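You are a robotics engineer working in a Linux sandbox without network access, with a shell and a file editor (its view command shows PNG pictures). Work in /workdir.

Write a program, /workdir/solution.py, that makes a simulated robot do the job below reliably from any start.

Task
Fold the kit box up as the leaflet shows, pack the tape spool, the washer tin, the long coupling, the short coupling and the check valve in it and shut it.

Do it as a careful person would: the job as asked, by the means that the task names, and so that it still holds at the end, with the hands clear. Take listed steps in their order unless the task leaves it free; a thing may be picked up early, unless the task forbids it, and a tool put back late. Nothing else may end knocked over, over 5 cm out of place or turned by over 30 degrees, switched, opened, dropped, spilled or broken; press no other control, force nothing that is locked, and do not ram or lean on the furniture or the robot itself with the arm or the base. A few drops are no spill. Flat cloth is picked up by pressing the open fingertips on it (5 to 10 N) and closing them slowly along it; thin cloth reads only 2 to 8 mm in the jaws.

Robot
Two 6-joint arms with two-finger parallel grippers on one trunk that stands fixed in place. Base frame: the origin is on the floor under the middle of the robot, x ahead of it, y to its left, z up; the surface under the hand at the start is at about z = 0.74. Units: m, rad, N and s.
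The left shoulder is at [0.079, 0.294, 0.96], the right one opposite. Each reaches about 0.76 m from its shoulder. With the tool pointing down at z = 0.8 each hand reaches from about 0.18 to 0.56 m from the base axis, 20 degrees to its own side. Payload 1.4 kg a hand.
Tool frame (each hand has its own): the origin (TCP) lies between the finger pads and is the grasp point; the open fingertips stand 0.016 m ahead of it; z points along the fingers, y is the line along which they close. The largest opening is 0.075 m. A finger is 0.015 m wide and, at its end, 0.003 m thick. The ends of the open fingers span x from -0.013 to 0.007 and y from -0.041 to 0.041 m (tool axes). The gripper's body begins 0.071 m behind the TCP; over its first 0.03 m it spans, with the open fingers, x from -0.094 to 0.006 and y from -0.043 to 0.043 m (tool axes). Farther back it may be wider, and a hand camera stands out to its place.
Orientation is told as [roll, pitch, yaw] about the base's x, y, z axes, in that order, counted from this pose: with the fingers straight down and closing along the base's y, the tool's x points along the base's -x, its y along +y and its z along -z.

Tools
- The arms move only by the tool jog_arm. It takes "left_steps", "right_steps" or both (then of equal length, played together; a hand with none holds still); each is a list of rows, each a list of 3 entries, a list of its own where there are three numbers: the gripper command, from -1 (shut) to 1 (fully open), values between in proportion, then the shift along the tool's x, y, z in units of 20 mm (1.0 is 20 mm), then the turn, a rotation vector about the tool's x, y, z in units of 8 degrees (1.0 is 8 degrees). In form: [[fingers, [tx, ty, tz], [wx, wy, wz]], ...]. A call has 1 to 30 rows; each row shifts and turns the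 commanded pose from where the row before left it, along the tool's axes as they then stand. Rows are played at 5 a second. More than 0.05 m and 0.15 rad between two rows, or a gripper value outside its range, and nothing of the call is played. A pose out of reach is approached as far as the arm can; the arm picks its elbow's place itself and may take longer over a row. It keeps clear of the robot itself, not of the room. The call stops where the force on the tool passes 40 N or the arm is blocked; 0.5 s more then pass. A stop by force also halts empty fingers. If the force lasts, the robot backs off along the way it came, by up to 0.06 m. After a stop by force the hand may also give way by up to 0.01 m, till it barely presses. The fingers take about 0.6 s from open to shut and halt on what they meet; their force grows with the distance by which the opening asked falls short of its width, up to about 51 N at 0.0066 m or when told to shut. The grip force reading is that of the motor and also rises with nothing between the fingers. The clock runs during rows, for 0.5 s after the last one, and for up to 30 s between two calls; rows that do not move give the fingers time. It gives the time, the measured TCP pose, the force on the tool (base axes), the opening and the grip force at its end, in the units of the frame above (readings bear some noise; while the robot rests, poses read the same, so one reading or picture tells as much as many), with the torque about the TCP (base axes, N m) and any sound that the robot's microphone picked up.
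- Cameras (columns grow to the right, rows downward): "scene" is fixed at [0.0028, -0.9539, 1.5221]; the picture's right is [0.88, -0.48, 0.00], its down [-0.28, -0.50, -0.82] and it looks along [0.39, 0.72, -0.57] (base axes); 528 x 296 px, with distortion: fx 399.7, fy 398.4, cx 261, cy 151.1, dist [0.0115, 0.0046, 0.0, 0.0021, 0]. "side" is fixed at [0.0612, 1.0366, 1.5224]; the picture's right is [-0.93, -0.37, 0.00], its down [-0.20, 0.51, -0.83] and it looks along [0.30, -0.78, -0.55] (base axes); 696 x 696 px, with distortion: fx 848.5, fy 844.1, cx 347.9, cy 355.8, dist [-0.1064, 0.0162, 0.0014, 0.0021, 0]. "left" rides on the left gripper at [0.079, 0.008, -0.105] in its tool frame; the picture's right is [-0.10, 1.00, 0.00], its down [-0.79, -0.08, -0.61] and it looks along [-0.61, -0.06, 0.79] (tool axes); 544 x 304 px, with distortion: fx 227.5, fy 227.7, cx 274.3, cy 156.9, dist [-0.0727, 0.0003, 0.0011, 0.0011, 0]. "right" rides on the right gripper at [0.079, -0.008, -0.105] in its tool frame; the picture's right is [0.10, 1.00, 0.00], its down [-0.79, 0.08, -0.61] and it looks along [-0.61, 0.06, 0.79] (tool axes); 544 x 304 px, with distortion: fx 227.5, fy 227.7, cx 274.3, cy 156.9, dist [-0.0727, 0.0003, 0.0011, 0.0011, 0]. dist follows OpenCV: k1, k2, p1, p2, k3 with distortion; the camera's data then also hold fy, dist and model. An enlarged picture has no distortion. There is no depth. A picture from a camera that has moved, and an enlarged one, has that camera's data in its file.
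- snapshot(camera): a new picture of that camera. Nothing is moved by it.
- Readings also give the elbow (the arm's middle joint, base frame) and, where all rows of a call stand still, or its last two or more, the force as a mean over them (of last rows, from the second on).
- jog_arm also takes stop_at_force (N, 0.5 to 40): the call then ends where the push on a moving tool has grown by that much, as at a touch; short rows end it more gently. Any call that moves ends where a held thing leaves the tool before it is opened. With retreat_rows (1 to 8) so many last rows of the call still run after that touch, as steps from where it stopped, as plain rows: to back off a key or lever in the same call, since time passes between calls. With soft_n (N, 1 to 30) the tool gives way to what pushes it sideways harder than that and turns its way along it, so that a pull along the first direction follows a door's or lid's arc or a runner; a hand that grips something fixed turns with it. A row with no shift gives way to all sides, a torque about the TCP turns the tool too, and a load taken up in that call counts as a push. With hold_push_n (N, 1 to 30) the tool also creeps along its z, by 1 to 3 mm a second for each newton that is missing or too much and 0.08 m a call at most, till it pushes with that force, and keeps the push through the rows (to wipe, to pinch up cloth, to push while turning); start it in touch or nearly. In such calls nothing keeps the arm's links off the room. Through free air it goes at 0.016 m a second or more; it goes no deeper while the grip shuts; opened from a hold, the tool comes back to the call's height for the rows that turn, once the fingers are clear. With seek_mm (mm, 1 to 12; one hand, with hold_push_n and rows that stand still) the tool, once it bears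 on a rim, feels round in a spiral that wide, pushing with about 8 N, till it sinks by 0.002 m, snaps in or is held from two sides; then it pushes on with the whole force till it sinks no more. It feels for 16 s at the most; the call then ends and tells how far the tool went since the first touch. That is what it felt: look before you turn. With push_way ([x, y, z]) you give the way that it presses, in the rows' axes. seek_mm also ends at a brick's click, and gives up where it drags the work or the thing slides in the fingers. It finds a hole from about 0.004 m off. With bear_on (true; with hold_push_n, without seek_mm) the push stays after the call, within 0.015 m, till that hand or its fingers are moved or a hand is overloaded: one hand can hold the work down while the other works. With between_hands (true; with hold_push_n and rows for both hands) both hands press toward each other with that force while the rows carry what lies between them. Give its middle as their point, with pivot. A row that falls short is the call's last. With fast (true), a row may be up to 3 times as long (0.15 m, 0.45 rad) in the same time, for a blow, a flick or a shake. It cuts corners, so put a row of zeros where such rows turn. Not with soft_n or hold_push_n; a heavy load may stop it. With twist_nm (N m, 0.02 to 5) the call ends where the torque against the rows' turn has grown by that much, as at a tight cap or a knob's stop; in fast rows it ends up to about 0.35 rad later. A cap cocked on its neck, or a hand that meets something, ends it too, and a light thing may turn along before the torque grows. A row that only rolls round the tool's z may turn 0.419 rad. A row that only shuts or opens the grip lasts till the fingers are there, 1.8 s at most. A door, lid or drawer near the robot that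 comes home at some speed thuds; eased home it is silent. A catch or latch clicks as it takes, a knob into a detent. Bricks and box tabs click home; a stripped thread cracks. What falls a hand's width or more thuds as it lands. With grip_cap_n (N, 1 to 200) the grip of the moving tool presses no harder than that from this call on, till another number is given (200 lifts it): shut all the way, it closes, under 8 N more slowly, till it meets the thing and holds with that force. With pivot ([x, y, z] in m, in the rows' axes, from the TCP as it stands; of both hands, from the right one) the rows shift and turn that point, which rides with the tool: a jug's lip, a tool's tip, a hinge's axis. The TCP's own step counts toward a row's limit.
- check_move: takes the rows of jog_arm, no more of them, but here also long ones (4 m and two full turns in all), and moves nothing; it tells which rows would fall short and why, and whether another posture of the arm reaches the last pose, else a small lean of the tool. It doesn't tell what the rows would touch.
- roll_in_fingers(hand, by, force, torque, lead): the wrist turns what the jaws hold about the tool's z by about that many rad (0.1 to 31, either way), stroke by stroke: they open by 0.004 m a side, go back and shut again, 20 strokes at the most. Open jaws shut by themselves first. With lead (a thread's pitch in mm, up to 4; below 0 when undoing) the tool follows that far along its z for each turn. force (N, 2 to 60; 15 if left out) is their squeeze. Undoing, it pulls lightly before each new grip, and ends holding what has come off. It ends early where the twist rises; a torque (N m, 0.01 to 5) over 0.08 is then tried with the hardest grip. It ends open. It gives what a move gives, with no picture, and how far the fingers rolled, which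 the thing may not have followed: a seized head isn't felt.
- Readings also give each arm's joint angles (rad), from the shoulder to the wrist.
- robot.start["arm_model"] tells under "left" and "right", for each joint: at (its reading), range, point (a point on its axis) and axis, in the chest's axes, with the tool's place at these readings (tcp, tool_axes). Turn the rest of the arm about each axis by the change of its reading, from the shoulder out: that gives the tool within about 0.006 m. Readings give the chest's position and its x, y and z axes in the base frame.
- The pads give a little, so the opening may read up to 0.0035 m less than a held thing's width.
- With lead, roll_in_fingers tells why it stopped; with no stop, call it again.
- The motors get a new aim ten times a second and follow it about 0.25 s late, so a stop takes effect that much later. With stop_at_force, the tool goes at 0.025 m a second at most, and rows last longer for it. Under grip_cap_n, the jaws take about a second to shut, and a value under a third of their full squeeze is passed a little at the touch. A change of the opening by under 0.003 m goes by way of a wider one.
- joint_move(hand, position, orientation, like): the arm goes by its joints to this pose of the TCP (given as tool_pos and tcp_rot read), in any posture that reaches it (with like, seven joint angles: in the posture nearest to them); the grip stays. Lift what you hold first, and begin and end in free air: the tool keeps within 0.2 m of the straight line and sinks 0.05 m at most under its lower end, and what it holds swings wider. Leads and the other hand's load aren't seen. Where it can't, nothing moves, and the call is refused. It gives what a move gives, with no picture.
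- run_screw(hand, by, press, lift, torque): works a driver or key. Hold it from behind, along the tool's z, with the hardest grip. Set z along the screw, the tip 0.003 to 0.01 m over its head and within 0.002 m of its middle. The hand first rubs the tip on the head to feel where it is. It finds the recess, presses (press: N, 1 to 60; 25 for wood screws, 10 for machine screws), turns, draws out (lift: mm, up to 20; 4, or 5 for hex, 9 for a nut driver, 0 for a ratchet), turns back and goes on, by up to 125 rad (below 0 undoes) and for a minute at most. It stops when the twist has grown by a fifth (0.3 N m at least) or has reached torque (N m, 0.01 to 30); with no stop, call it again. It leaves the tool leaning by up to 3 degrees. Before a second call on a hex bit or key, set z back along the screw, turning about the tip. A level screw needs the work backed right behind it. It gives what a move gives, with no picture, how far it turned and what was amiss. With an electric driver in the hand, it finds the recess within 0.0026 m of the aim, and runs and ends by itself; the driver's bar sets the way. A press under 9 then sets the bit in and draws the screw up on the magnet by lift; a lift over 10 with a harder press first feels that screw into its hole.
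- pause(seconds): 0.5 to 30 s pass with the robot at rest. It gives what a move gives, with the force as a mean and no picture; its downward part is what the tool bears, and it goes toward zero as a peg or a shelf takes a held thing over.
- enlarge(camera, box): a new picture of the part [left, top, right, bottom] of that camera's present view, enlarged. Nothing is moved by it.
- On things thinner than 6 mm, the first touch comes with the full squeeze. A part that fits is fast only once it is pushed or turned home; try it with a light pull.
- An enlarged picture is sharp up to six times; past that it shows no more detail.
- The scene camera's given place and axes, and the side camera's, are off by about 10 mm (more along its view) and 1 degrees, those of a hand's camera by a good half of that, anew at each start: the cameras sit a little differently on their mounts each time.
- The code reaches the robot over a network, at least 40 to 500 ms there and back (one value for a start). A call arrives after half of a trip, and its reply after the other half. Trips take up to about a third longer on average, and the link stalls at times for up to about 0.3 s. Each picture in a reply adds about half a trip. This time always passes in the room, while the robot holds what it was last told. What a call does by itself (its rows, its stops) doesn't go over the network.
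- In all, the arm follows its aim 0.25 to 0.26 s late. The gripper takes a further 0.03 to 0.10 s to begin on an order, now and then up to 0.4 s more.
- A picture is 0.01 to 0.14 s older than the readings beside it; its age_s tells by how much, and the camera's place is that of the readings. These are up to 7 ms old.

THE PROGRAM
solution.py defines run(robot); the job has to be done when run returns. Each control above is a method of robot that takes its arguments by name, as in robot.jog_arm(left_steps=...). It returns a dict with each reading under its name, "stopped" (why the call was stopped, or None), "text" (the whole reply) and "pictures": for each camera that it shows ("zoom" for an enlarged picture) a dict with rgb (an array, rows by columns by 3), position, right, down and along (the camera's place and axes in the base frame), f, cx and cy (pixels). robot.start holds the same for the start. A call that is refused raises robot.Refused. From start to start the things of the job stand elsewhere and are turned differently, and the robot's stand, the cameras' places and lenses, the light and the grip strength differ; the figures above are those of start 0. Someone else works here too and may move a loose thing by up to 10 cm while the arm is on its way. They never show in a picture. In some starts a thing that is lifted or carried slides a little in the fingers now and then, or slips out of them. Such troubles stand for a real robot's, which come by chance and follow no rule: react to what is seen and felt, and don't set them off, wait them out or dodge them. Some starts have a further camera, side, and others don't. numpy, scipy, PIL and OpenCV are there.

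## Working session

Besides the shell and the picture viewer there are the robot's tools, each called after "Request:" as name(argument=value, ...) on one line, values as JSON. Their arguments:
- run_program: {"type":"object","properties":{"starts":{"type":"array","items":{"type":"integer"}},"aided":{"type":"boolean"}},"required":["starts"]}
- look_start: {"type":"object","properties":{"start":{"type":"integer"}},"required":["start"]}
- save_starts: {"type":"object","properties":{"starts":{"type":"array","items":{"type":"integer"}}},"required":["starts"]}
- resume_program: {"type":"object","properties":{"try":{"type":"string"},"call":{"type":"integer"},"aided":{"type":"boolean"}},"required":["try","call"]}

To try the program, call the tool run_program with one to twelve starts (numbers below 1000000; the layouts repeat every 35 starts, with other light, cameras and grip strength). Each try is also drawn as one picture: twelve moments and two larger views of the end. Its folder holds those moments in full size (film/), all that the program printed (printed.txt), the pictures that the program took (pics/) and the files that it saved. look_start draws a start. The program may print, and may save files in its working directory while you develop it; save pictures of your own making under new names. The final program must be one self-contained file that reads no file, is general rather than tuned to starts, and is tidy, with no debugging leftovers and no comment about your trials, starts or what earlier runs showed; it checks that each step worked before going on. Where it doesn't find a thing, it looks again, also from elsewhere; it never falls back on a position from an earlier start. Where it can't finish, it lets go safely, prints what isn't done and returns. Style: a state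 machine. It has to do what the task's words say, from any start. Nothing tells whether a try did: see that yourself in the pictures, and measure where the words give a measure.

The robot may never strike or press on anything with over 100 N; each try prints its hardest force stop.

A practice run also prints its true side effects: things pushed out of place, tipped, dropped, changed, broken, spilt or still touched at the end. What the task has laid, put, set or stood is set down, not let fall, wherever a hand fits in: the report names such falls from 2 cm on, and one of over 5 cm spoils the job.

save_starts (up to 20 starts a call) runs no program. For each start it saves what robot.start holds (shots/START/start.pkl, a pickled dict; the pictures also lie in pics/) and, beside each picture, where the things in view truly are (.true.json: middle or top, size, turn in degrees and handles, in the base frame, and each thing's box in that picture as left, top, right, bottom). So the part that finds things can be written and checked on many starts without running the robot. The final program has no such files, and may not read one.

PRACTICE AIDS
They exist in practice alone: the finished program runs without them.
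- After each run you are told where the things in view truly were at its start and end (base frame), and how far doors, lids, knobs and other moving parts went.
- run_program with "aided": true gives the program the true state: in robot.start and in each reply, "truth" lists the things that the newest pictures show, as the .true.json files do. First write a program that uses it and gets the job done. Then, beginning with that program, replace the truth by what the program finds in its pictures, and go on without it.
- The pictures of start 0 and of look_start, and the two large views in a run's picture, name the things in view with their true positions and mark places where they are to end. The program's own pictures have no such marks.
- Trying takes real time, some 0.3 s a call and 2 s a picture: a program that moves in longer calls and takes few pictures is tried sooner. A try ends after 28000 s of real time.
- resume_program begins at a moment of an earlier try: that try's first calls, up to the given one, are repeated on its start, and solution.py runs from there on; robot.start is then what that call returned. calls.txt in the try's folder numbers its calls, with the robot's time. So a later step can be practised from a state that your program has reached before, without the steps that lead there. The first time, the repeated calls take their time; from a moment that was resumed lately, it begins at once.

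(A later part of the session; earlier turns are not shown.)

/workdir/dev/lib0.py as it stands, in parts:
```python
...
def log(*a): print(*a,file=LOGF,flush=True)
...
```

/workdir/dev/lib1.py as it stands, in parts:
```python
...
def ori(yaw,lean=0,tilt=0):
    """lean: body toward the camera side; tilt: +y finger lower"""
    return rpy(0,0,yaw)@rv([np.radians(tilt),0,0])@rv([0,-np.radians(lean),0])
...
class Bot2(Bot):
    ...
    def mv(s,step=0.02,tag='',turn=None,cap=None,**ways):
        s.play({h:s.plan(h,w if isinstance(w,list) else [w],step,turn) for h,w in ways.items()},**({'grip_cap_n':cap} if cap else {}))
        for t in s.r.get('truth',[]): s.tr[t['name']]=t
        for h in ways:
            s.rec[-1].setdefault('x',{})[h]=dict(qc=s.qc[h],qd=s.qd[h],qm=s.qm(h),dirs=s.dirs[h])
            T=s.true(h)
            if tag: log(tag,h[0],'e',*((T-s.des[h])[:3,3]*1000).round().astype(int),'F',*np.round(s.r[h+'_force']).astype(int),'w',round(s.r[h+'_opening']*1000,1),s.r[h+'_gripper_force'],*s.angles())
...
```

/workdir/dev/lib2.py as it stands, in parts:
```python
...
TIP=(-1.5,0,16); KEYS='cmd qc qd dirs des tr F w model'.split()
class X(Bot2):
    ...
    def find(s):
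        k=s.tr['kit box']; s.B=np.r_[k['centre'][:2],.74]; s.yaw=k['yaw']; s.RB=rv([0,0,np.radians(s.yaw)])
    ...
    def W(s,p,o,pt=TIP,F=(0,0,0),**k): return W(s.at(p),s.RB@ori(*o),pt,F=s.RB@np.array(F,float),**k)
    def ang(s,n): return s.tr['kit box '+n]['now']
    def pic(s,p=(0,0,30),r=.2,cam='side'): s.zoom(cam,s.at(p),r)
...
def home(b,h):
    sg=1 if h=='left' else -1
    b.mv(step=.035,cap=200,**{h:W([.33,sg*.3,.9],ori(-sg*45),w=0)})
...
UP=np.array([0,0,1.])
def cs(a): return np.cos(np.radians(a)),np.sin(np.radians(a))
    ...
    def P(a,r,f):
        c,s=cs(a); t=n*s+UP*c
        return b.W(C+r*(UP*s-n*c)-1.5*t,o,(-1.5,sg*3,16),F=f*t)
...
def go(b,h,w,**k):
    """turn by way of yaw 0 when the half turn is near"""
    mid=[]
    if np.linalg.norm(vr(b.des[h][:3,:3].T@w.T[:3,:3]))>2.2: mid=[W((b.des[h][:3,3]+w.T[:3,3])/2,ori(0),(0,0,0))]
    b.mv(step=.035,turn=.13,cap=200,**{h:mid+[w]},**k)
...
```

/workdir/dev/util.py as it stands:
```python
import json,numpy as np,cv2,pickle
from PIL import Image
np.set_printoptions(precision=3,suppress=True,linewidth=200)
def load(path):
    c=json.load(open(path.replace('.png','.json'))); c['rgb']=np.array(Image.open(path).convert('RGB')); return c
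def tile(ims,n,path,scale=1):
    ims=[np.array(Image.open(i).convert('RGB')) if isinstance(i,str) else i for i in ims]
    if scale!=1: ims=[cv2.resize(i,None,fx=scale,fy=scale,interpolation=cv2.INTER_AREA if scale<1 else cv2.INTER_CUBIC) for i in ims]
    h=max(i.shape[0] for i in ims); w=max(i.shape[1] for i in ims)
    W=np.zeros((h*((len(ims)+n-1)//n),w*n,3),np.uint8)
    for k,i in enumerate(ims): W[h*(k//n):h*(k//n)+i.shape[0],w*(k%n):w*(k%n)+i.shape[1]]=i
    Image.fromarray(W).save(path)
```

```bash
cd /workdir; cat dev/lib2.py dev/e11.py
```

```text
import base64
TIP=(-1.5,0,16); KEYS='cmd qc qd dirs des tr F w model'.split()
class X(Bot2):
    def __init__(s,robot):
        s.calls=0; s.stage=None
        if STATE:
            s.__dict__.update(pickle.loads(base64.b64decode(STATE))); s.robot=robot; s.r=robot.start; s.rec=[]; s.kin={h:Kin(s.model,h) for h in s.cmd}
            s.cams={k:dict(v,rgb=np.zeros(v['rgb'])) for k,v in s.cams.items()}
        else:
            super().__init__(robot); s.model={'arm_model':robot.start['arm_model']}
            for t in robot.start['truth']: s.tr[t['name']]=t
        s.find()
    def mark(s,name):
        log('==',name); pickle.dump(dict({k:getattr(s,k) for k in KEYS},stage=name,calls=s.calls+len(s.rec),cams={k:dict(v,rgb=v['rgb'].shape) for k,v in s.cams.items()}),open(f'state_{name}.pkl','wb'))
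    def find(s):
        k=s.tr['kit box']; s.B=np.r_[k['centre'][:2],.74]; s.yaw=k['yaw']; s.RB=rv([0,0,np.radians(s.yaw)])
    def at(s,p): return s.B+s.RB@np.array(p,float)/1000
    def W(s,p,o,pt=TIP,F=(0,0,0),**k): return W(s.at(p),s.RB@ori(*o),pt,F=s.RB@np.array(F,float),**k)
    def ang(s,n): return s.tr['kit box '+n]['now']
    def pic(s,p=(0,0,30),r=.2,cam='side'): s.zoom(cam,s.at(p),r)
    def angles(s):
        new={n[8:]:t['now'] for n,t in s.tr.items() if 'now' in t}; old=getattr(s,'old',{}); s.old=new
        k=s.tr['kit box']; pose=k['centre']+[k['yaw'],k['tilt']]; ch=pose!=getattr(s,'op',0); s.op=pose
        return ' '.join(f"{''.join(w[0] for w in n.split())}={a}" for n,a in new.items() if abs(a-old.get(n,0))>=.7),pose if ch else ''
def hold(b,h,p,o,P=18):
    b.mv(cap=200,**{h:[b.W((*p,80),o,w=0),b.W((*p,10),o)]})
    b.mv(step=.004,tag='hold',**{h:[b.W((*p,3),o),b.W((*p,1),o,F=(0,0,-P/2)),b.W((*p,0),o,F=(0,0,-P))]}); b.held=h,p,o
def unhold(b,h,p,o):
    b.mv(**{h:[b.W((*p,2),o,F=(0,0,-6)),b.W((*p,6),o),b.W((*p,90),o)]})
def home(b,h):
    sg=1 if h=='left' else -1
    b.mv(step=.035,cap=200,**{h:W([.33,sg*.3,.9],ori(-sg*45),w=0)})
def trial(b,h,E,n,yaw,name,cap,Fi,e,g=4,lean=0,P=18,T=12,w=73,N=9):
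    n=np.r_[n,0.]; sg=np.sign(ori(yaw)[:,1]@n); ta=lambda w:(-1.5,-sg*w/2,16); tb=lambda w:(-1.5,sg*w/2,16); O=lambda t:(yaw,lean,sg*(t+e)); t0=-5.5
    A=lambda z:np.r_[E,z]-g*n; out=[]; loc=lambda p:(b.point(h,p)-b.B)@b.RB*1000
    def st():
        ww=b.r[h+'_opening']*1000; a=loc(ta(ww)); c=loc(tb(ww))
        out.append(f"t{np.degrees(np.arcsin((a-c)[2]/ww)):.1f} a{b.ang(name)} w{ww:.1f} S{b.r[h+'_gripper_force']:.0f}")
    b.find()
    b.mv(cap=200,**{h:[b.W(A(60),O(t0),ta(w),w=w),b.W(A(8),O(t0),ta(w))]})
    b.mv(step=.004,**{h:[b.W(A(0),O(t0),ta(w)),b.W(A(-.5),O(t0),ta(w),F=(0,0,-P/2)),b.W(A(-1),O(t0),ta(w),F=(0,0,-P))]}); st()
    b.mv(cap=cap,**{h:[b.W(A(-1),O(t0+6*u),ta(w-min(15,30*u)),F=n*Fi*u-[0,0,P],fp=(0,sg*(-33+min(u,.75)*80),16),w=w-30*u) for u in np.arange(1,N+1)/N]}); st()
    w1=b.r[h+'_opening']*1000; PB=loc(tb(w1))
    for T in range(3,T+1,7):
        b.mv(turn=.04,cap=cap+T%2*.3,**{h:[b.W(PB,O(T-e),tb(w1),F=n*Fi-[0,0,P],w=0)]}); st()
        if b.r[h+'_gripper_force']<3: break
        w2=b.r[h+'_opening']*1000; PB=PB-n*(w1-w2); w1=w2
    b.mv(**{h:[b.W(PB,O(T-e),tb(w1),F=(0,0,-10),w=w1+5),b.W(PB,O(T-e),tb(w1+5),F=(0,0,-4)),b.W(PB+[0,0,10],O(T-e),tb(w1+5),w=w1+15),b.W(PB+[0,0,60],O(10),tb(w1))]})
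    return ' | '.join(out[1:]),b.ang(name)
def run(robot):
    b=X(robot); S=[k[2:] for k in globals() if k.startswith('s_')]
    try:
        for n in S[S.index(b.stage) if b.stage else 0:]: b.mark(n); globals()['s_'+n](b)
    except Halt: b.pic()
    finally: b.save()
UP=np.array([0,0,1.])
def cs(a): return np.cos(np.radians(a)),np.sin(np.radians(a))
HINGE={'fw':(None,(0,-76.5),(-1,0)),'wt':('fw',(0,-127.5),(-1,0)),'iw':('wt',(0,-134.2),(-1,0)),'bw':(None,(0,76.5),(1,0)),'lid':('bw',(0,127.5),(1,0)),'flap':('lid',(0,270.5),(1,0))}
for sx in(-1,1):
    HINGE['side',sx]=(None,(sx*91.5,0),(0,-sx)); HINGE['wing',sx]=('lid',(sx*86.9,0),(0,-sx))
    for sy in(-1,1): HINGE['ear',sx,sy]=(('side',sx),(0,sy*73),(sy,0))
def frame(name,*a):
    if name is None: return np.eye(4)
    par,p,ax=HINGE[name]; p=np.r_[p,1.5]; R=rv(np.r_[ax,0]*np.radians(a[-1]))
    return frame(par,*a[:-1])@T_(p-R@p,R)
def on(b,Fr,p,z,x,lean=0,**k):
    z=np.r_[z,0.]; x=np.r_[x,0.]; R=np.c_[x,np.cross(z,x),z]@rv([0,-np.radians(lean),0]); k['F']=b.RB@np.array(k.get('F',(0,0,0)),float)
    return W(b.at((Fr@np.r_[p,1.5,1])[:3]),b.RB@Fr[:3,:3]@R,TIP,**k)
def shift(x=0,y=0,z=0): return T_((x,y,z))
def lift(b,h,E,n,yaw,name,lean=0,w=73,need=12):
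    for cap,P in ((15,19),(15,19),(17,21),(17,22),(15,19)):
        o,r=trial(b,h,E,n,yaw,name,cap,0,.5,lean=lean,w=w,P=P,T=38); log(name,cap,o[-75:],r)
        if r>need: break
    b.find()
def push(b,h,C,n,yaw,name,L=51,lean=0,tilt=0,last=19,end=160,cycles=3):
    n=np.r_[n,0.]; sg=np.sign(ori(yaw)[:,1]@n); o=(yaw,lean,sg*tilt); a0=b.ang(name); C=np.r_[C,1.5]; ov=min(14,L*cs(a0)[1]-1)
    def E(a,k=1):
        c,s=cs(a); e=max(0,40-a); f=(2.7+a/70)/cs(90-a-e)[0]*k
        return b.W(C+L*(UP*s-n*c)-UP*ov-n*3,o,(-1.5,sg*3,16),F=f*(n*cs(e)[0]+UP*cs(e)[1]))
    def P(a,r,f):
        c,s=cs(a); t=n*s+UP*c
        return b.W(C+r*(UP*s-n*c)-1.5*t,o,(-1.5,sg*3,16),F=f*t)
    S=C-n*(L+10)
    b.mv(cap=200,**{h:[b.W(S+UP*75,o,w=0),b.W(S+UP*(L*cs(a0)[1]-ov),o)]})
    b.mv(step=.005,**{h:[E(a0,0),E(a0,.5),E(a0+5),E(a0+15),E(max(45,a0+20))]})
    b.mv(step=.008,tag='p80',**{h:[E(60),E(80)]})
    r=L-12
    for i in range(cycles):
        if i: b.mv(**{h:[P(60,80,0),P(60,r,0)]})
        b.mv(step=.01,tag='press',**{h:[P(a,r,f) for a,f in ((90,2 if i else 4),(110,4),(125,6),(140,7),(end,8),(end,last),(end,last))]})
        b.mv(step=.008,tag='up',**{h:[P(end,r,4),P(130,r-3,2),P(110,r-5,1),P(90,r-5,0),P(70,r-5,0),P(80,85,0)]})
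def go(b,h,w,**k):
    """turn by way of yaw 0 when the half turn is near"""
    mid=[]
    if np.linalg.norm(vr(b.des[h][:3,:3].T@w.T[:3,:3]))>2.2: mid=[W((b.des[h][:3,3]+w.T[:3,3])/2,ori(0),(0,0,0))]
    b.mv(step=.035,turn=.13,cap=200,**{h:mid+[w]},**k)
def about(p,ax,a):
    p=np.array(p,float); R=rv(np.array(ax,float)*np.radians(a)); return T_(p-R@p,R)
def ear(b,h,sx,sy):
    b.find(); x=(0,sy*sx); lean,r,e0,out=(15,36,-15,5) if sx>0 else (0,27,14,20)
    P=lambda s,e,z=0,o=0,**k:on(b,shift(x=sx*o,z=z)@frame(('ear',sx,sy),s,e),(sx*119,sy*(73+r)),(-sx,0),x,lean,**k)
    go(b,h,P(88,e0,45,out,w=72)); b.mv(**{h:[P(88,e0,0,out)]})
    b.mv(cap=30,tag='clamp',**{h:[P(87,e0,0,out/2,w=30)]+[P(87,e0,w=0)]*4})
    b.mv(tag='ear',**{h:[P(87,e) for e in (*range(25,146,15),150,130,110,90,110,130,150)]})
    b.mv(cap=200,tag='back',**{h:[P(87,e) for e in range(130,75,-10)]+[P(88,80,w=35)]*3+[P(88,80,50)]})
HL=('left',(-10,58),(-10,10,26)); HR=('right',(-10,-30),(10,10,-26))
def s_sides(b):
    b.mv(right=b.W((100,-60,90),(90,8),w=0),cap=200)
    hold(b,*HL,P=21)
    push(b,'right',(91.5,-50),(-1,0),90,'right side',lean=5,tilt=3,last=25); push(b,'right',(-91.5,-50),(1,0),90,'left side',lean=5,last=22)
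    h,p,o=HL; b.find(); b.fake=(.384,-.04); b.mv(step=.01,tag='drag',left=[b.W((p[0],p[1]+y,0),o,F=(0,3*min(1,y/10),-12)) for y in (0,10,105)]); b.find(); unhold(b,*HL)
def s_ears(b):
    b.find(); H=('left',(0,112),HL[2]); hold(b,*H,P=13); ear(b,'right',1,-1); ear(b,'right',-1,-1); unhold(b,*H)
    b.find(); H=('right',(0,-112),HR[2]); go(b,'right',b.W((*H[1],90),H[2],w=0)); hold(b,*H,P=13)
    ear(b,'left',1,1); ear(b,'left',-1,1); unhold(b,*H)
def s_tilt(b):
    b.find(); home(b,'left'); h='right'
    P=lambda s,t,z=0,**k:on(b,shift(z=z)@about((0,-76.5,1.5),(1,0,0),t)@frame(('side',-1),s),(-116,-12),(1,0),(0,-1),0,**k)
    go(b,h,P(88,0,55,w=50)); b.mv(right=[P(88,0)]); b.mv(cap=200,tag='clamp',right=[P(90,0,w=0)]*4)
    b.mv(tag='t50',right=[P(90,t,F=(0,0,-3)) for t in (5,15,25,35,45,55)])
    b.mv(tag='back',right=[P(90,t) for t in (40,25,10,0)]+[P(90,0,w=35)]*3+[P(90,0,60)])
def s_roll(b):
    H=('left',(-10,45),HL[2])
    b.find(); go(b,'right',b.W((-10,-160,100),(0,0,-15),w=0)); go(b,'left',b.W((*H[1],100),H[2],w=0)); hold(b,*H,P=20); a0=b.ang('front wall')
    def Q(y,z,t=0,w=0,F=(0,0)): return b.W((-30,y,z),(0,22,t),(3,w/2,16),F=(0,*F),w=w)
    def A(a,t,f=2):
        c,s=cs(a); d=cs(t); return Q(-76.5-106*c-20*d[1]-6*d[0],1.5+106*s-20*d[0]+6*d[1],t,F=(f*s+f*c*.5,f*c*.7))
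    def B(p,w,f=4.5,fy=1,r=30):
        c,s=cs(p); return Q(-76.5+r*s-2*c,53+r*c+2*s,0,w,F=(f*max(c,0)+fy,-f*s))
    b.mv(right=[Q(-205,60,-35),Q(-195,22,-35),A(a0,-35,0)])
    b.mv(step=.01,tag='a90',right=[A(a0+8,-35),A(45,-32),A(60,-25),A(75,-12),A(90,0)])
    b.mv(step=.01,tag='b60',right=[B(0,0),B(30,20),B(60,55)]); b.mv(step=.007,tag='b90',right=[B(90,60)]); b.pic()
    b.mv(step=.007,tag='b120',right=[Q(-47,38,0,60,(1.5,-8))]*2+[Q(-47,36,0,38,(1.5,-8))]*2)
    for w in (28,):
        b.mv(step=.007,tag='down',right=[Q(-80+w,14,0,w,(2,-9))]*3)
        b.mv(step=.007,tag='squeeze',right=[Q(-73,14,F=(2,-2))]*6)
def s_seat(b):
    def Q(y,z,t=0,w=0,F=(0,0),**k): return b.W((-30,y,z),(0,22,t),(3,0,16),F=(0,*F),w=w,**k)
    b.mv(step=.007,tag='up',right=[Q(-71,14,0,16,(2,0))]*2+[Q(-71,31,0,16,(2,3))]*2); b.mv(cap=30,tag='clamp',right=[Q(-73,31,F=(2,0))]*5)
    for t in (8,16,24):
        b.mv(turn=.05,tag=f't{t}',right=[Q(-73-10*cs(t)[1],31,t,F=(0,-8),M=(-.5,0,0))])
    b.pic(); b.mv(cap=200,tag='open',right=[Q(-70,31,10,w=20),Q(-66,31,w=35),Q(-66,90,w=35)]); b.pic()
def s_end(b): pass
```

```bash
cd /workdir; cat dev/e12.py dev/e13.py dev/mk.py dev/last.sh
```

```text
OL=(-10,10,26); OR=(10,10,-26)
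def s_end(b):
    b.find(); unhold(b,'left',(-10,45),OL); home(b,'left')
    T=lambda z,f=0:b.W((0,-70,z),(80,5),F=(0,0,-f),w=0)
    b.mv(right=[T(90),T(60)]); b.mv(step=.005,tag='top',right=[T(54,10),T(53,20),T(53,20)]); b.mv(tag='off',right=[T(54,5),T(56),T(90)])
def s_lift(b):
    h='left'
    for E,n,yaw,name,lean in (((-130,214),(1,0),-90,'left lid wing',0),((130,214),(-1,0),-90,'right lid wing',12),((15,313.3),(0,-1),0,'lid flap',0)): lift(b,h,E,n,yaw,name,lean,65)
def s_wings(b):
    b.find(); H=('right',(0,145),OR); go(b,'left',b.W((0,290,90),(-30,5),w=0)); go(b,'right',b.W((*H[1],100),OR,w=0)); hold(b,*H,P=21)
    push(b,'left',(-86.9,222),(1,0),-90,'left lid wing',43,lean=22,last=10,end=170,cycles=1)
    b.mv(left=b.W((0,250,100),(-90,12)))
    push(b,'left',(86.9,222),(-1,0),-90,'right lid wing',43,lean=22,last=10,end=170,cycles=1)
    push(b,'left',(0,270.5),(0,-1),0,'lid flap',43,lean=10,last=12,end=175,cycles=1); unhold(b,*H); b.pic((0,150,30))
def s_end2(b): pass
OL=(-10,10,26); OR=(10,10,-26)
def s_end2(b):
    b.find(); home(b,'right'); h='left'
    P=lambda s,t,z=0,**k:on(b,shift(z=z)@about((0,76.5,1.5),(-1,0,0),t)@frame(('side',-1),s),(-116,-15),(1,0),(0,1),0,**k)
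    go(b,h,P(90,0,65,w=50)); b.mv(left=[P(90,0)]); b.mv(cap=200,tag='clamp',left=[P(90,0,w=0)]*4)
    b.mv(tag='t50',left=[P(90,t,F=(0,0,-3)) for t in (5,15,25,35,45)]); b.pic((0,100,30))
    b.mv(tag='back',left=[P(90,t) for t in (40,25,10,0)]+[P(90,0,w=35)]*3+[P(90,0,120)])
def s_shut(b):
    b.find(); a0=b.ang('back wall')
    G=lambda y,z,t=0,f=(0,0),**k:b.W((0,y,z),(0,10,t),F=(0,*f),**k)
    def Q(y,z,t=0,F=(0,0)): return b.W((0,y,z),(0,15,t),F=(0,*F),w=0)
    def A(a,t,f=1.2):
        c,s=cs(a); d=cs(t); return Q(76.5+195*c-22*d[1]+8*d[0],1.5+195*s-22*d[0]-8*d[1],t,F=(-f*s-f*c*.5,f*c*.7))
    def B(p,f=2,fy=1,r=112):
        c,s=cs(p); return Q(76.5-r*s+4*c,52.5+r*c+2*s,0,F=(-f*c-fy,-f*s))
    go(b,'left',Q(310,150,25)); go(b,'right',G(-73,100,w=45)); b.mv(right=[G(-73,30)]); b.mv(tag='hold',right=[G(-73,30,w=0)]*4+[G(-73,30,f=(0,-10))])
    b.mv(left=[Q(300,70,35),A(a0,35,0)]); b.mv(step=.015,tag='a90',left=[A(a0+8,35),A(45,32),A(60,25),A(75,12),A(90,0)]); b.pic((0,50,50))
    b.mv(tag='b40',left=[B(0),B(20),B(40)])
    b.mv(tag='leave',right=[G(-73,30)]+[G(-73,30,w=30)]*2+[G(-75,62),G(-110,62,-30,w=0),G(-86,25,-30)])
    b.mv(tag='b60',left=[B(50),B(60)]); b.mv(step=.01,tag='b80',left=[B(70),B(80)]); b.pic()
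    b.mv(step=.01,tag='flap',right=[G(-95,62,-35),G(-68,62,-35,(3,0)),G(-68,62,-35,(3,0))]); b.pic(); b.mv(tag='back',right=[G(-100,62,-35),G(-86,25,-30)])
    b.mv(step=.01,tag='b90',left=[B(90,4)]); b.mv(step=.01,tag='press',left=[B(90,12,3)]); b.pic()
    b.mv(step=.01,tag='off',left=[B(90),B(80,0,0),B(60,0,0),Q(100,200)]); b.pic((0,50,50))
def s_end3(b): pass
import warnings; warnings.simplefilter("ignore")
import sys,pickle,base64,glob
src=open('dev/lib0.py').read()+open('dev/lib1.py').read()
st=None
if len(sys.argv)>3:
    d=glob.glob(f'runs/{int(sys.argv[2]):03d}_*')[0]; raw=open(f'{d}/state_{sys.argv[3]}.pkl','rb').read(); st=base64.b64encode(raw).decode()
    print(d,'call',pickle.loads(raw)['calls'])
src+=f'STATE={st!r}\n'+open('dev/lib2.py').read()+open('dev/'+sys.argv[1]).read()
open('solution.py','w').write(src); compile(src,'s','exec')
# dry run on an ideal robot
import os,numpy as np; sys.path.insert(0,'/workdir/dev'); import hand
start=pickle.load(open('runs/020_start13/rec.pkl','rb'))['start']; os.makedirs('/tmp/dry',exist_ok=True); os.chdir('/tmp/dry'); G={}; exec(src,G)
class Fake:
    def __init__(s): s.start=start; s.rows=0
    def jog_arm(s,**k):
        s.rows+=len(k.get('left_steps') or k['right_steps']); b=sys._getframe(1).f_locals['s']; r=dict(start,stopped=None,text='clock')
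        for h in b.kin:
            T=b.kin[h].fk(b.qd[h]); r[h+'_tool_pos']=T[:3,3]; r[h+'_tcp_rot']=G['Rot'].from_matrix(T[:3,:3]@G['R0']).as_euler('xyz'); r[h+'_joint angles']=np.insert(b.qd[h],2,0); r[h+'_opening']=max(0,b.w[h])/1000
        g=hand.gap(b.des['left'],max(0,round(b.w['left'])),b.des['right'],max(0,round(b.w['right'])))
        if g[0]<12: G["log"]("GAP",*g)
        for h in b.kin:
            P=hand.cloud(max(0,round(b.w[h])),6.)[0]@b.des[h][:3,:3].T+b.des[h][:3,3]; m=P[(P[:,2]<.91)&(P[:,2]>.79),0]
            if len(m) and m.min()<.175: G['log']('BODY',h,m.min())
        r['truth']=[dict(t,now=20) if 'now' in t else dict(t,centre=[*getattr(b,'fake',b.B)[:2],.741],yaw=b.yaw) if t['name']=='kit box' else t for t in b.tr.values()]
        return r
    def enlarge(s,**k): return start
    snapshot=pause=enlarge
f=Fake(); G['run'](f); L=open('log.txt').read().split('\n')
print('dry rows',f.rows,' | '.join(l for l in L if l.startswith(('==','UNRE','GAP','BODY'))))
#!/bin/bash
# usage: last.sh [cols] [scale] [index list]
cd /workdir; d=$(ls -d runs/* | tail -1); cut -c1-${W:-230} $d/log.txt | tail -${N:-60}; tail -8 $d/printed.txt
python3 -c "
import sys,glob; sys.path.insert(0,'dev')
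from util import *
f=[x for x in sorted(glob.glob('$d/pics/*.png')) if '/000_' not in x]
sel='$3'
if sel: f=eval('f[%s]'%sel) if ':' in sel else [f[int(i)] for i in sel.split(',')]
print([x.split('/')[-1][:-4] for x in f])
ims=[np.array(Image.open(i).convert('RGB')) for i in f]
ims=[cv2.resize(i[60:-180],(544,356),interpolation=cv2.INTER_AREA) if i.shape[0]>600 else i for i in ims]
tile(ims,${1:-3},'/tmp/o.png',${2:-0.7})"
```

```bash
cd /workdir; python3 dev/mk.py e13.py 43 end2; cat /tmp/dry/log.txt | cut -c1-120
```

```text
runs/043_start13 call 216
dry rows 222 == end2 | == shut | GAP 8.6 rail motor | GAP 7.6 rail rail | == end3
== end2
clamp l e 0 0 0 F 0 1 0 w 0.0 0.0 lfe=20 iw=20 wt=20 fw=20 ls=20 rfe=20 lf=20 rs=20 lbe=20 bw=20 llw=20 rbe=20 rlw=20 l=
t50 l e 0 0 0 F 0 1 0 w 0.0 0.0  
back l e 0 0 0 F 0 1 0 w 35.0 0.0  
== shut
hold r e 0 0 0 F 0 0 0 w 0.0 0.0  
a90 l e 0 0 0 F 0 1 0 w 0.0 0.0  
GAP 8.6 rail motor
b40 l e 0 0 0 F 0 1 0 w 0.0 0.0  
leave r e 0 0 0 F 0 0 0 w 0.0 0.0  
b60 l e 0 0 0 F 0 1 0 w 0.0 0.0  
b80 l e 0 0 0 F 0 1 0 w 0.0 0.0  
GAP 7.6 rail rail
flap r e 0 0 0 F 0 0 0 w 0.0 0.0  
back r e 0 0 0 F 0 0 0 w 0.0 0.0  
b90 l e 0 0 0 F 0 1 0 w 0.0 0.0  
press l e 0 0 0 F 0 1 0 w 0.0 0.0  
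off l e 0 0 0 F 0 1 0 w 0.0 0.0  
== end3
```

Request:
resume_program(try="043_start13", call=216, aided=true)

```text
start 13: the program ran to its end; ended at 682 s after 16 calls; force stops 0; side effects: kit box front is still touched; kit box inner is still touched; kit box lid is still touched; picture: runs/044_start13/film.png
truly, at the start (base frame, m): kit box middle [0.398, -0.116, 0.741], turned 0.0 degrees; tape spool middle [0.275, 0.282, 0.748], turned 92.0 degrees; kit box inside top [0.398, -0.114, 0.743], turned 0.0 degrees; washer tin middle [0.341, 0.249, 0.75], turned -176.0 degrees; long coupling middle [0.299, -0.309, 0.761], turned 121.0 degrees; short coupling middle [0.243, -0.447, 0.754], turned 141.0 degrees; check valve middle [0.304, -0.366, 0.752], turned -172.0 degrees; kit box left front ear middle [0.28, -0.217, 0.741], turned to 0.0 degrees (shut 90.0, open 0.0); kit box inner wall middle [0.397, -0.275, 0.741], turned to 0.0 degrees (shut 90.0, open 0.0); kit box wall top middle [0.397, -0.247, 0.741], turned to 0.0 degrees (shut 90.0, open 0.0); kit box front wall middle [0.397, -0.218, 0.741], turned to 0.0 degrees (shut 90.0, open 0.0); kit box left side middle [0.281, -0.115, 0.741], turned to -0.0 degrees (shut 90.0, open 0.0); kit box right front ear middle [0.515, -0.219, 0.741], turned to -0.0 degrees (shut 90.0, open 0.0); kit box lid flap middle [0.4, 0.176, 0.741], turned to 0.0 degrees (shut 90.0, open 0.0); kit box right side middle [0.515, -0.116, 0.742], turned to -0.0 degrees (shut 90.0, open 0.0); kit box left back ear middle [0.282, -0.013, 0.741], turned to 0.0 degrees (shut 90.0, open 0.0)
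truly, at the end (base frame, m): kit box middle [0.407, -0.039, 0.742], turned 0.0 degrees; tape spool middle [0.275, 0.282, 0.748], turned 92.0 degrees; kit box inside top [0.407, -0.037, 0.744], turned 0.0 degrees; washer tin middle [0.344, 0.306, 0.75], turned -170.0 degrees; long coupling middle [0.296, -0.312, 0.761], turned 125.0 degrees; short coupling middle [0.243, -0.447, 0.754], turned 141.0 degrees; check valve middle [0.304, -0.366, 0.752], turned -172.0 degrees; kit box wall top middle [0.407, -0.113, 0.793], turned to 84.6 degrees (shut 90.0, open 0.0); kit box inner wall middle [0.407, -0.109, 0.768], turned to 95.8 degrees (shut 90.0, open 0.0); kit box front wall middle [0.407, -0.116, 0.767], turned to 90.3 degrees (shut 90.0, open 0.0); kit box lid flap middle [0.407, -0.053, 0.906], turned to 94.1 degrees (shut 90.0, open 0.0); kit box lid middle [0.407, 0.0, 0.856], turned to 29.0 degrees (shut 90.0, open 0.0); kit box left front ear middle [0.344, -0.113, 0.768], turned to 89.9 degrees (shut 90.0, open 0.0); kit box right front ear middle [0.47, -0.113, 0.768], turned to 89.9 degrees (shut 90.0, open 0.0); kit box left lid wing middle [0.321, -0.018, 0.849], turned to 93.9 degrees (shut 90.0, open 0.0); kit box right lid wing middle [0.492, -0.018, 0.849], turned to 95.3 degrees (shut 90.0, open 0.0)
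truly, parts that move: kit box left front ear turns from 90 (shut) to 0 (open) degrees: 0 at the start, 0 to 90 on the way, 89.9 at the end; kit box inner wall turns from 90 (shut) to 0 (open) degrees: 0 at the start, 0 to 98.9 on the way, 95.8 at the end; kit box wall top turns from 90 (shut) to 0 (open) degrees: 0 at the start, 0 to 84.7 on the way, 84.6 at the end; kit box front wall turns from 90 (shut) to 0 (open) degrees: 0 at the start, 0 to 90.3 on the way, 90.3 at the end; kit box left side turns from 90 (shut) to 0 (open) degrees: -0 at the start, -0 to 89.7 on the way, 89.7 at the end; kit box right front ear turns from 90 (shut) to 0 (open) degrees: -0 at the start, -0 to 90 on the way, 89.9 at the end; kit box lid flap turns from 90 (shut) to 0 (open) degrees: 0 at the start, 0 to 172 on the way, 94.1 at the end; kit box right side turns from 90 (shut) to 0 (open) degrees: -0 at the start, -0 to 90.2 on the way, 88.9 at the end
```

```bash
cd /workdir; W=250 bash dev/last.sh 3 0.9
```

```text
== end2
clamp l e -5 3 -8 F 2 -2 4 w 1.9 59.0 lfe=89.6 iw=94.6 wt=84.5 fw=89.5 ls=89.6 rfe=89.6 lf=94.3 rs=90.2 lbe=82.4 llw=93.9 rbe=80.9 rlw=95.4 [0.399, -0.03, 0.742, 0.0, 0]
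t50 l e -5 15 -11 F 2 -3 5 w 2.2 59.2 lbe=86.0 bw=41.0 rbe=85.0 [0.398, 0.014, 0.792, 2.0, 41]
back l e 0 1 -4 F 0 0 -3 w 34.9 0.0 lbe=82.8 bw=14.0 rbe=81.3 [0.407, -0.042, 0.741, 0.0, 0]
== shut
hold r e -2 2 4 F 4 0 13 w 8.6 59.0 iw=96.0 rs=88.9 [0.407, -0.039, 0.742, 0.0, 0]
a90 l e 1 -6 -3 F -6 7 -2 w 0.0 45.0 l=9.8 
   TEXT ['left hand out of reach, approached as far as the arm can: row 5 (row 5: the arm would meet the other arm; short by 0.01 m and 0.0 rad)']
['269_zoom', '275_zoom', '284_zoom', '286_zoom']
```

View /tmp/o.png

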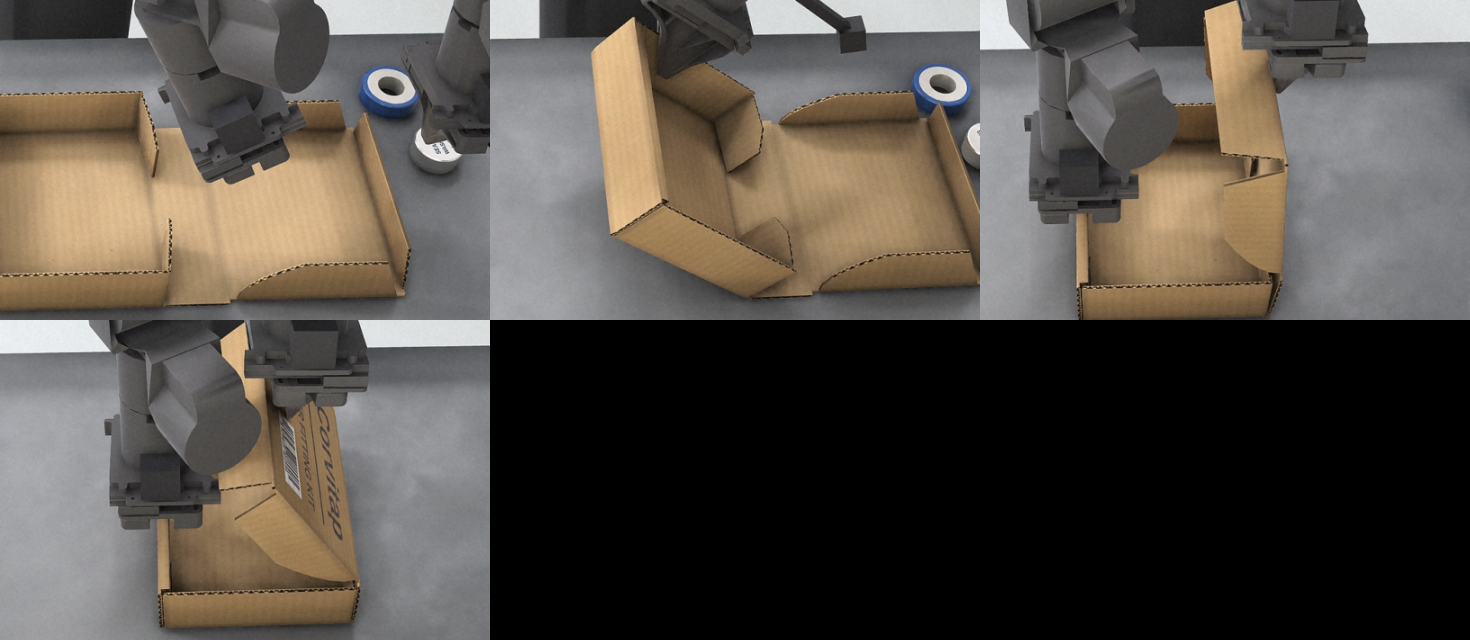

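```bash
cd /workdir; sed -i 's/return Q(76.5-r\*s+4\*c,52.5+r\*c+2\*s,0,F=/return Q(76.5-r*s+4*c,52.5+r*c+2*s,min(30,p+5),F=/' dev/e13.py; python3 dev/mk.py e13.py 44 shut
```

```text
runs/044_start13 call 223
dry rows 154 == shut | == end3
```

Request:
resume_program(try="044_start13", call=223, aided=true)

```text
start 13: the program ran to its end; ended at 708 s after 20 calls; force stops 0; side effects: kit box front is still touched; kit box inner is still touched; kit box flap is still touched; picture: runs/045_start13/film.png
truly, at the start (base frame, m): kit box middle [0.398, -0.116, 0.741], turned 0.0 degrees; tape spool middle [0.275, 0.282, 0.748], turned 92.0 degrees; kit box inside top [0.398, -0.114, 0.743], turned 0.0 degrees; washer tin middle [0.341, 0.249, 0.75], turned -176.0 degrees; long coupling middle [0.299, -0.309, 0.761], turned 121.0 degrees; short coupling middle [0.243, -0.447, 0.754], turned 141.0 degrees; check valve middle [0.304, -0.366, 0.752], turned -172.0 degrees; kit box left front ear middle [0.28, -0.217, 0.741], turned to 0.0 degrees (shut 90.0, open 0.0); kit box inner wall middle [0.397, -0.275, 0.741], turned to 0.0 degrees (shut 90.0, open 0.0); kit box wall top middle [0.397, -0.247, 0.741], turned to 0.0 degrees (shut 90.0, open 0.0); kit box front wall middle [0.397, -0.218, 0.741], turned to 0.0 degrees (shut 90.0, open 0.0); kit box left side middle [0.281, -0.115, 0.741], turned to -0.0 degrees (shut 90.0, open 0.0); kit box right front ear middle [0.515, -0.219, 0.741], turned to -0.0 degrees (shut 90.0, open 0.0); kit box lid flap middle [0.4, 0.176, 0.741], turned to 0.0 degrees (shut 90.0, open 0.0); kit box right side middle [0.515, -0.116, 0.742], turned to -0.0 degrees (shut 90.0, open 0.0); kit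 box left back ear middle [0.282, -0.013, 0.741], turned to 0.0 degrees (shut 90.0, open 0.0)
truly, at the end (base frame, m): kit box middle [0.417, -0.04, 0.781], turned -1.0 degrees; tape spool middle [0.275, 0.282, 0.748], turned 92.0 degrees; kit box inside top [0.417, -0.039, 0.783], turned -1.0 degrees; washer tin middle [0.344, 0.306, 0.75], turned -170.0 degrees; long coupling middle [0.296, -0.312, 0.761], turned 125.0 degrees; short coupling middle [0.243, -0.447, 0.754], turned 141.0 degrees; check valve middle [0.304, -0.366, 0.752], turned -172.0 degrees; kit box wall top middle [0.416, -0.13, 0.788], turned to 55.6 degrees (shut 90.0, open 0.0); kit box lid flap middle [0.416, -0.123, 0.805], turned to -107.2 degrees (shut 90.0, open 0.0); kit box inner wall middle [0.416, -0.115, 0.77], turned to 122.5 degrees (shut 90.0, open 0.0); kit box front wall middle [0.416, -0.118, 0.763], turned to 90.6 degrees (shut 90.0, open 0.0); kit box left front ear middle [0.354, -0.114, 0.765], turned to 90.0 degrees (shut 90.0, open 0.0); kit box lid middle [0.417, -0.058, 0.825], turned to 95.5 degrees (shut 90.0, open 0.0); kit box left lid wing middle [0.331, -0.048, 0.807], turned to 93.4 degrees (shut 90.0, open 0.0); kit box left side middle [0.325, -0.051, 0.803], turned to 89.9 degrees (shut 90.0, open 0.0); kit box back wall middle [0.418, 0.014, 0.843], turned to 87.7 degrees (shut 90.0, open 0.0)
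truly, parts that move: kit box left front ear turns from 90 (shut) to 0 (open) degrees: 0 at the start, 0 to 90 on the way, 90 at the end; kit box inner wall turns from 90 (shut) to 0 (open) degrees: 0 at the start, 0 to 130.2 on the way, 122.5 at the end; kit box wall top turns from 90 (shut) to 0 (open) degrees: 0 at the start, 0 to 84.7 on the way, 55.6 at the end; kit box front wall turns from 90 (shut) to 0 (open) degrees: 0 at the start, 0 to 90.6 on the way, 90.6 at the end; kit box left side turns from 90 (shut) to 0 (open) degrees: -0 at the start, -0 to 89.9 on the way, 89.9 at the end; kit box right front ear turns from 90 (shut) to 0 (open) degrees: -0 at the start, -0 to 90 on the way, 90 at the end; kit box lid flap turns from 90 (shut) to 0 (open) degrees: 0 at the start, -107.2 to 94.3 on the way, -107.2 at the end; kit box right side turns from 90 (shut) to 0 (open) degrees: -0 at the start, -0 to 90.2 on the way, 88.9 at the end
```

```bash
cd /workdir; W=250 bash dev/last.sh 3 0.9
```

```text
== shut
hold r e -2 2 4 F 2 -1 12 w 8.6 58.7 lfe=89.6 iw=96.0 wt=84.4 fw=89.6 ls=89.7 rfe=89.6 lf=94.2 rs=88.9 lbe=82.7 bw=14.0 llw=93.9 rbe=81.2 rlw=95.3 [0.407, -0.039, 0.742, 0.0, 0]
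a90 l e 1 -6 -2 F -6 5 -2 w 0.0 45.1 ls=89.0 l=10.2 [0.407, -0.039, 0.742, 0.0, 1]
b40 l e -10 14 -3 F -1 7 8 w 0.0 45.6 lf=76.1 l=34.2 [0.407, -0.039, 0.742, 0.0, 0]
leave r e -6 -12 8 F -1 -5 8 w 8.6 59.2 fw=90.5 lbe=90.0 bw=90.5 l=28.6 [0.415, -0.058, 0.778, -2.0, 29]
b60 l e 2 11 24 F -9 17 14 w 0.0 45.2 fw=89.6 lbe=103.3 l=32.9 [0.422, -0.061, 0.777, -4.0, 28]
b80 l e 5 23 51 F -6 22 30 w 0.0 45.2 iw=98.2 wt=82.2 lbe=117.6 [0.426, -0.064, 0.776, -5.0, 27]
flap r e -3 -23 -17 F -5 -7 -5 w 9.9 59.2 iw=129.2 wt=30.7 fw=90.2 lf=-84.4 bw=90.6 l=85.2 [0.42, -0.059, 0.75, -4.0, 6]
back r e -5 2 15 F -5 -4 9 w 9.0 59.2 wt=33.9 lf=-89.2 l=90.2 [0.417, -0.042, 0.763, -2.0, 17]
b90 l e 5 -10 7 F 0 -1 7 w 0.0 44.6 iw=128.8 wt=36.7 lf=-93.2 l=93.2 [0.417, -0.042, 0.765, -2.0, 18]
press l e 4 -12 3 F -2 1 12 w 0.0 45.8 wt=38.7 lf=-94.9 l=94.0 [0.418, -0.042, 0.767, -2.0, 19]
off l e -1 -3 -5 F -7 4 -4 w 0.0 44.8 iw=122.6 wt=55.2 lf=-107.0 l=95.5 [0.417, -0.04, 0.78, -1.0, 31]
== end3
['286_zoom', '291_zoom', '293_zoom', '297_zoom', '300_zoom']
```

View /tmp/o.png

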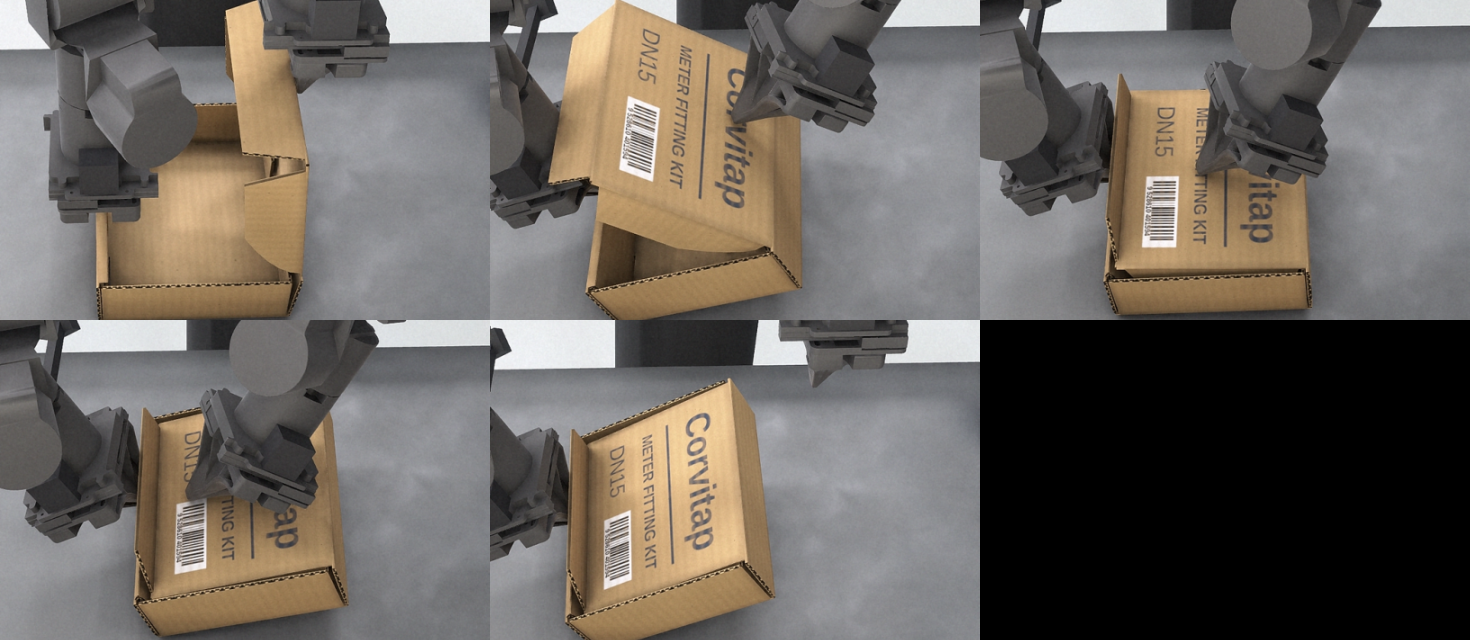

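```bash
cd /workdir
cat > dev/e14.py <<'E'
SLOT={'tape spool':(-44,18),'washer tin':(42,22),'long coupling':(-3,-25),'short coupling':(45,-32),'check valve':(-48,-36)}
def s_shut(b):
    b.find(); home(b,'left')
    for name,h,yaw,w,z in (('tape spool','left',-90,52,4),('washer tin','left',-90,42,4),('check valve','right',50,21,8),('short coupling','right',81,30,6),('long coupling','right',61,30,12)):
        c=np.r_[b.tr[name]['centre'][:2],.74]; R=ori(yaw,20); P=lambda u,**k:W(c+UP*(z+u)/1000,R,TIP,**k); S=lambda u,**k:b.W((*SLOT[name],z+3+u),(0,20),**k)
        go(b,h,P(80,w=min(75,w+24))); b.mv(**{h:[P(20),P(0)]}); b.mv(cap=25,tag=name,**{h:[P(0,w=0)]*6})
        b.mv(**{h:[P(70),S(70)]}); b.mv(step=.012,tag='set',**{h:[S(15),S(0,F=(0,0,-2))]}); b.mv(cap=200,**{h:[S(0,w=w+14)]*3+[S(90)]}); log(b.tr[name]); 
        if name in('washer tin','long coupling'): home(b,h)
    b.pic()
def s_shut2(b):
    b.find(); a0=b.ang('back wall')
    G=lambda y,z,t=0,f=(0,0),**k:b.W((0,y,z),(0,10,t),F=(0,*f),**k)
    def Q(y,z,t=0,F=(0,0)): return b.W((0,y,z),(0,15,t),F=(0,*F),w=0)
    def A(a,t,f=1.2):
        c,s=cs(a); d=cs(t); return Q(76.5+195*c-22*d[1]+8*d[0],1.5+195*s-22*d[0]-8*d[1],t,F=(-f*s-f*c*.5,f*c*.7))
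    def B(p,f=2,fy=1,r=112):
        c,s=cs(p); return Q(76.5-r*s+4*c,52.5+r*c+2*s,min(25,p+5),F=(-f*c-fy,-f*s))
    go(b,'left',Q(310,150,25)); go(b,'right',G(-73,100,w=30)); b.mv(right=[G(-73,30)]); b.mv(tag='hold',right=[G(-73,30,w=0)]*4+[G(-73,30,f=(0,-10))])
    b.mv(left=[Q(300,70,35),A(a0,35,0)]); b.mv(step=.015,tag='a90',left=[A(a0+8,35),A(45,32),A(60,25),A(75,12),A(90,0)])
    b.mv(tag='b15',left=[B(0),B(15)])
    b.mv(tag='leave',right=[G(-73,30)]+[G(-73,30,w=30)]*3+[G(-75,68),G(-115,68,-30),G(-100,42,-35,w=0),G(-83,42,-35)]); b.pic((0,50,50))
    b.mv(tag='b40',left=[B(25),B(40)])
    b.mv(tag='b60',left=[B(50),B(60)]); b.pic(); b.mv(step=.01,tag='b70',left=[B(70,2,0)]); b.mv(step=.01,tag='b80',left=[B(80,2,0)]); b.pic()
    if b.ang('lid')<76: b.mv(step=.01,tag='flap',right=[G(-95,62,-35),G(-68,62,-35,(3,0)),G(-68,62,-35,(3,0))]); b.pic(); b.mv(tag='back',right=[G(-100,62,-35),G(-86,25,-30)])
    b.mv(step=.01,tag='b90',left=[B(90,4)]); b.mv(step=.01,tag='press',left=[B(90,8,2)]); b.pic()
    b.mv(step=.01,tag='off',left=[B(90),B(80,0,0),B(60,0,0),Q(100,200)]); home(b,'right'); b.mv(tag='end',left=Q(150,200)); b.pic((0,50,50))
def s_end3(b): pass
E
python3 dev/mk.py e14.py 44 shut
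```

```text
runs/044_start13 call 223
dry rows 226 == shut | UNREACHABLE right [ 0.2419 -0.4538  0.8405] 0.12948748289764156 [-0.7542  0.114   2.2751  0.9545  1.284  -2.0595]
```

```bash
cd /workdir; sed -i "s/'right',81,30,6/'right',51,33,6/; s/'right',61,30,12/'right',61,33,12/" dev/e14.py; python3 dev/mk.py e14.py 44 shut
```

```text
runs/044_start13 call 223
dry rows 547 == shut | BODY right 0.14034994417489777 | BODY right 0.13482544441605224 | BODY right 0.13482544441605224 | == shut2 | == end3
```

```bash
cd /workdir; sed -i "s/'right',51,33,6/'right',-69,33,6/; s/'right',61,33,12/'right',-59,33,12/; s/'right',50,21/'right',-70,21/" dev/e14.py; python3 dev/mk.py e14.py 44 shut
```

```text
runs/044_start13 call 223
dry rows 556 == shut | BODY right 0.1741070791067665 | BODY right 0.17157909229651358 | BODY right 0.17157909229651358 | == shut2 | == end3
```

Request:
resume_program(try="044_start13", call=223, aided=true)

```text
start 13: the program ran to its end; ended at 836 s after 59 calls; force stops 0; side effects: short coupling was let fall 5 cm into its place; picture: runs/046_start13/film.png
truly, at the start (base frame, m): kit box middle [0.398, -0.116, 0.741], turned 0.0 degrees; tape spool middle [0.275, 0.282, 0.748], turned 92.0 degrees; kit box inside top [0.398, -0.114, 0.743], turned 0.0 degrees; washer tin middle [0.341, 0.249, 0.75], turned -176.0 degrees; long coupling middle [0.299, -0.309, 0.761], turned 121.0 degrees; short coupling middle [0.243, -0.447, 0.754], turned 141.0 degrees; check valve middle [0.304, -0.366, 0.752], turned -172.0 degrees; kit box left front ear middle [0.28, -0.217, 0.741], turned to 0.0 degrees (shut 90.0, open 0.0); kit box inner wall middle [0.397, -0.275, 0.741], turned to 0.0 degrees (shut 90.0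, open 0.0); kit box wall top middle [0.397, -0.247, 0.741], turned to 0.0 degrees (shut 90.0, open 0.0); kit box front wall middle [0.397, -0.218, 0.741], turned to 0.0 degrees (shut 90.0, open 0.0); kit box left side middle [0.281, -0.115, 0.741], turned to -0.0 degrees (shut 90.0, open 0.0); kit box right front ear middle [0.515, -0.219, 0.741], turned to -0.0 degrees (shut 90.0, open 0.0); kit box lid flap middle [0.4, 0.176, 0.741], turned to 0.0 degrees (shut 90.0, open 0.0); kit box right side middle [0.515, -0.116, 0.742], turned to -0.0 degrees (shut 90.0, open 0.0); kit box left back ear middle [0.282, -0.013, 0.741], turned to 0.0 degrees (shut 90.0, open 0.0)
truly, at the end (base frame, m): kit box middle [0.464, 0.037, 0.741], turned -5.0 degrees; tape spool middle [0.403, 0.075, 0.751], turned -178.0 degrees; kit box inside top [0.464, 0.039, 0.743], turned -5.0 degrees; washer tin middle [0.416, 0.143, 0.758], turned -60.0 degrees; long coupling middle [0.399, -0.07, 0.761], turned -174.0 degrees; short coupling middle [0.542, -0.086, 0.755], turned -6.0 degrees; check valve middle [0.357, -0.083, 0.752], turned -101.0 degrees; kit box lid flap middle [0.484, 0.273, 0.844], turned to 91.3 degrees (shut 90.0, open 0.0); kit box left lid wing middle [0.393, 0.224, 0.807], turned to 90.5 degrees (shut 90.0, open 0.0); kit box lid middle [0.48, 0.224, 0.789], turned to 19.7 degrees (shut 90.0, open 0.0); kit box right lid wing middle [0.564, 0.209, 0.807], turned to 95.1 degrees (shut 90.0, open 0.0); kit box left back ear middle [0.407, 0.119, 0.767], turned to 83.2 degrees (shut 90.0, open 0.0); kit box back wall middle [0.473, 0.138, 0.747], turned to 11.7 degrees (shut 90.0, open 0.0); kit box right back ear middle [0.534, 0.109, 0.767], turned to 81.6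 degrees (shut 90.0, open 0.0); kit box left side middle [0.372, 0.045, 0.767], turned to 89.1 degrees (shut 90.0, open 0.0); kit box right side middle [0.555, 0.029, 0.767], turned to 89.1 degrees (shut 90.0, open 0.0)
truly, parts that move: kit box left front ear turns from 90 (shut) to 0 (open) degrees: 0 at the start, 0 to 0 on the way, 0 at the end; kit box inner wall turns from 90 (shut) to 0 (open) degrees: 0 at the start, 0 to 94.7 on the way, 92.2 at the end; kit box wall top turns from 90 (shut) to 0 (open) degrees: 0 at the start, 0 to 88 on the way, 87 at the end; kit box front wall turns from 90 (shut) to 0 (open) degrees: 0 at the start, 0 to 90.6 on the way, 89.4 at the end; kit box left side turns from 90 (shut) to 0 (open) degrees: -0 at the start, -0 to 89.7 on the way, 89.1 at the end; kit box right front ear turns from 90 (shut) to 0 (open) degrees: -0 at the start, -0 to 89.7 on the way, 89.6 at the end; kit box lid flap turns from 90 (shut) to 0 (open) degrees: 0 at the start, 0 to 94.2 on the way, 91.3 at the end; kit box right side turns from 90 (shut) to 0 (open) degrees: -0 at the start, -0 to 89.1 on the way, 89.1 at the end
```

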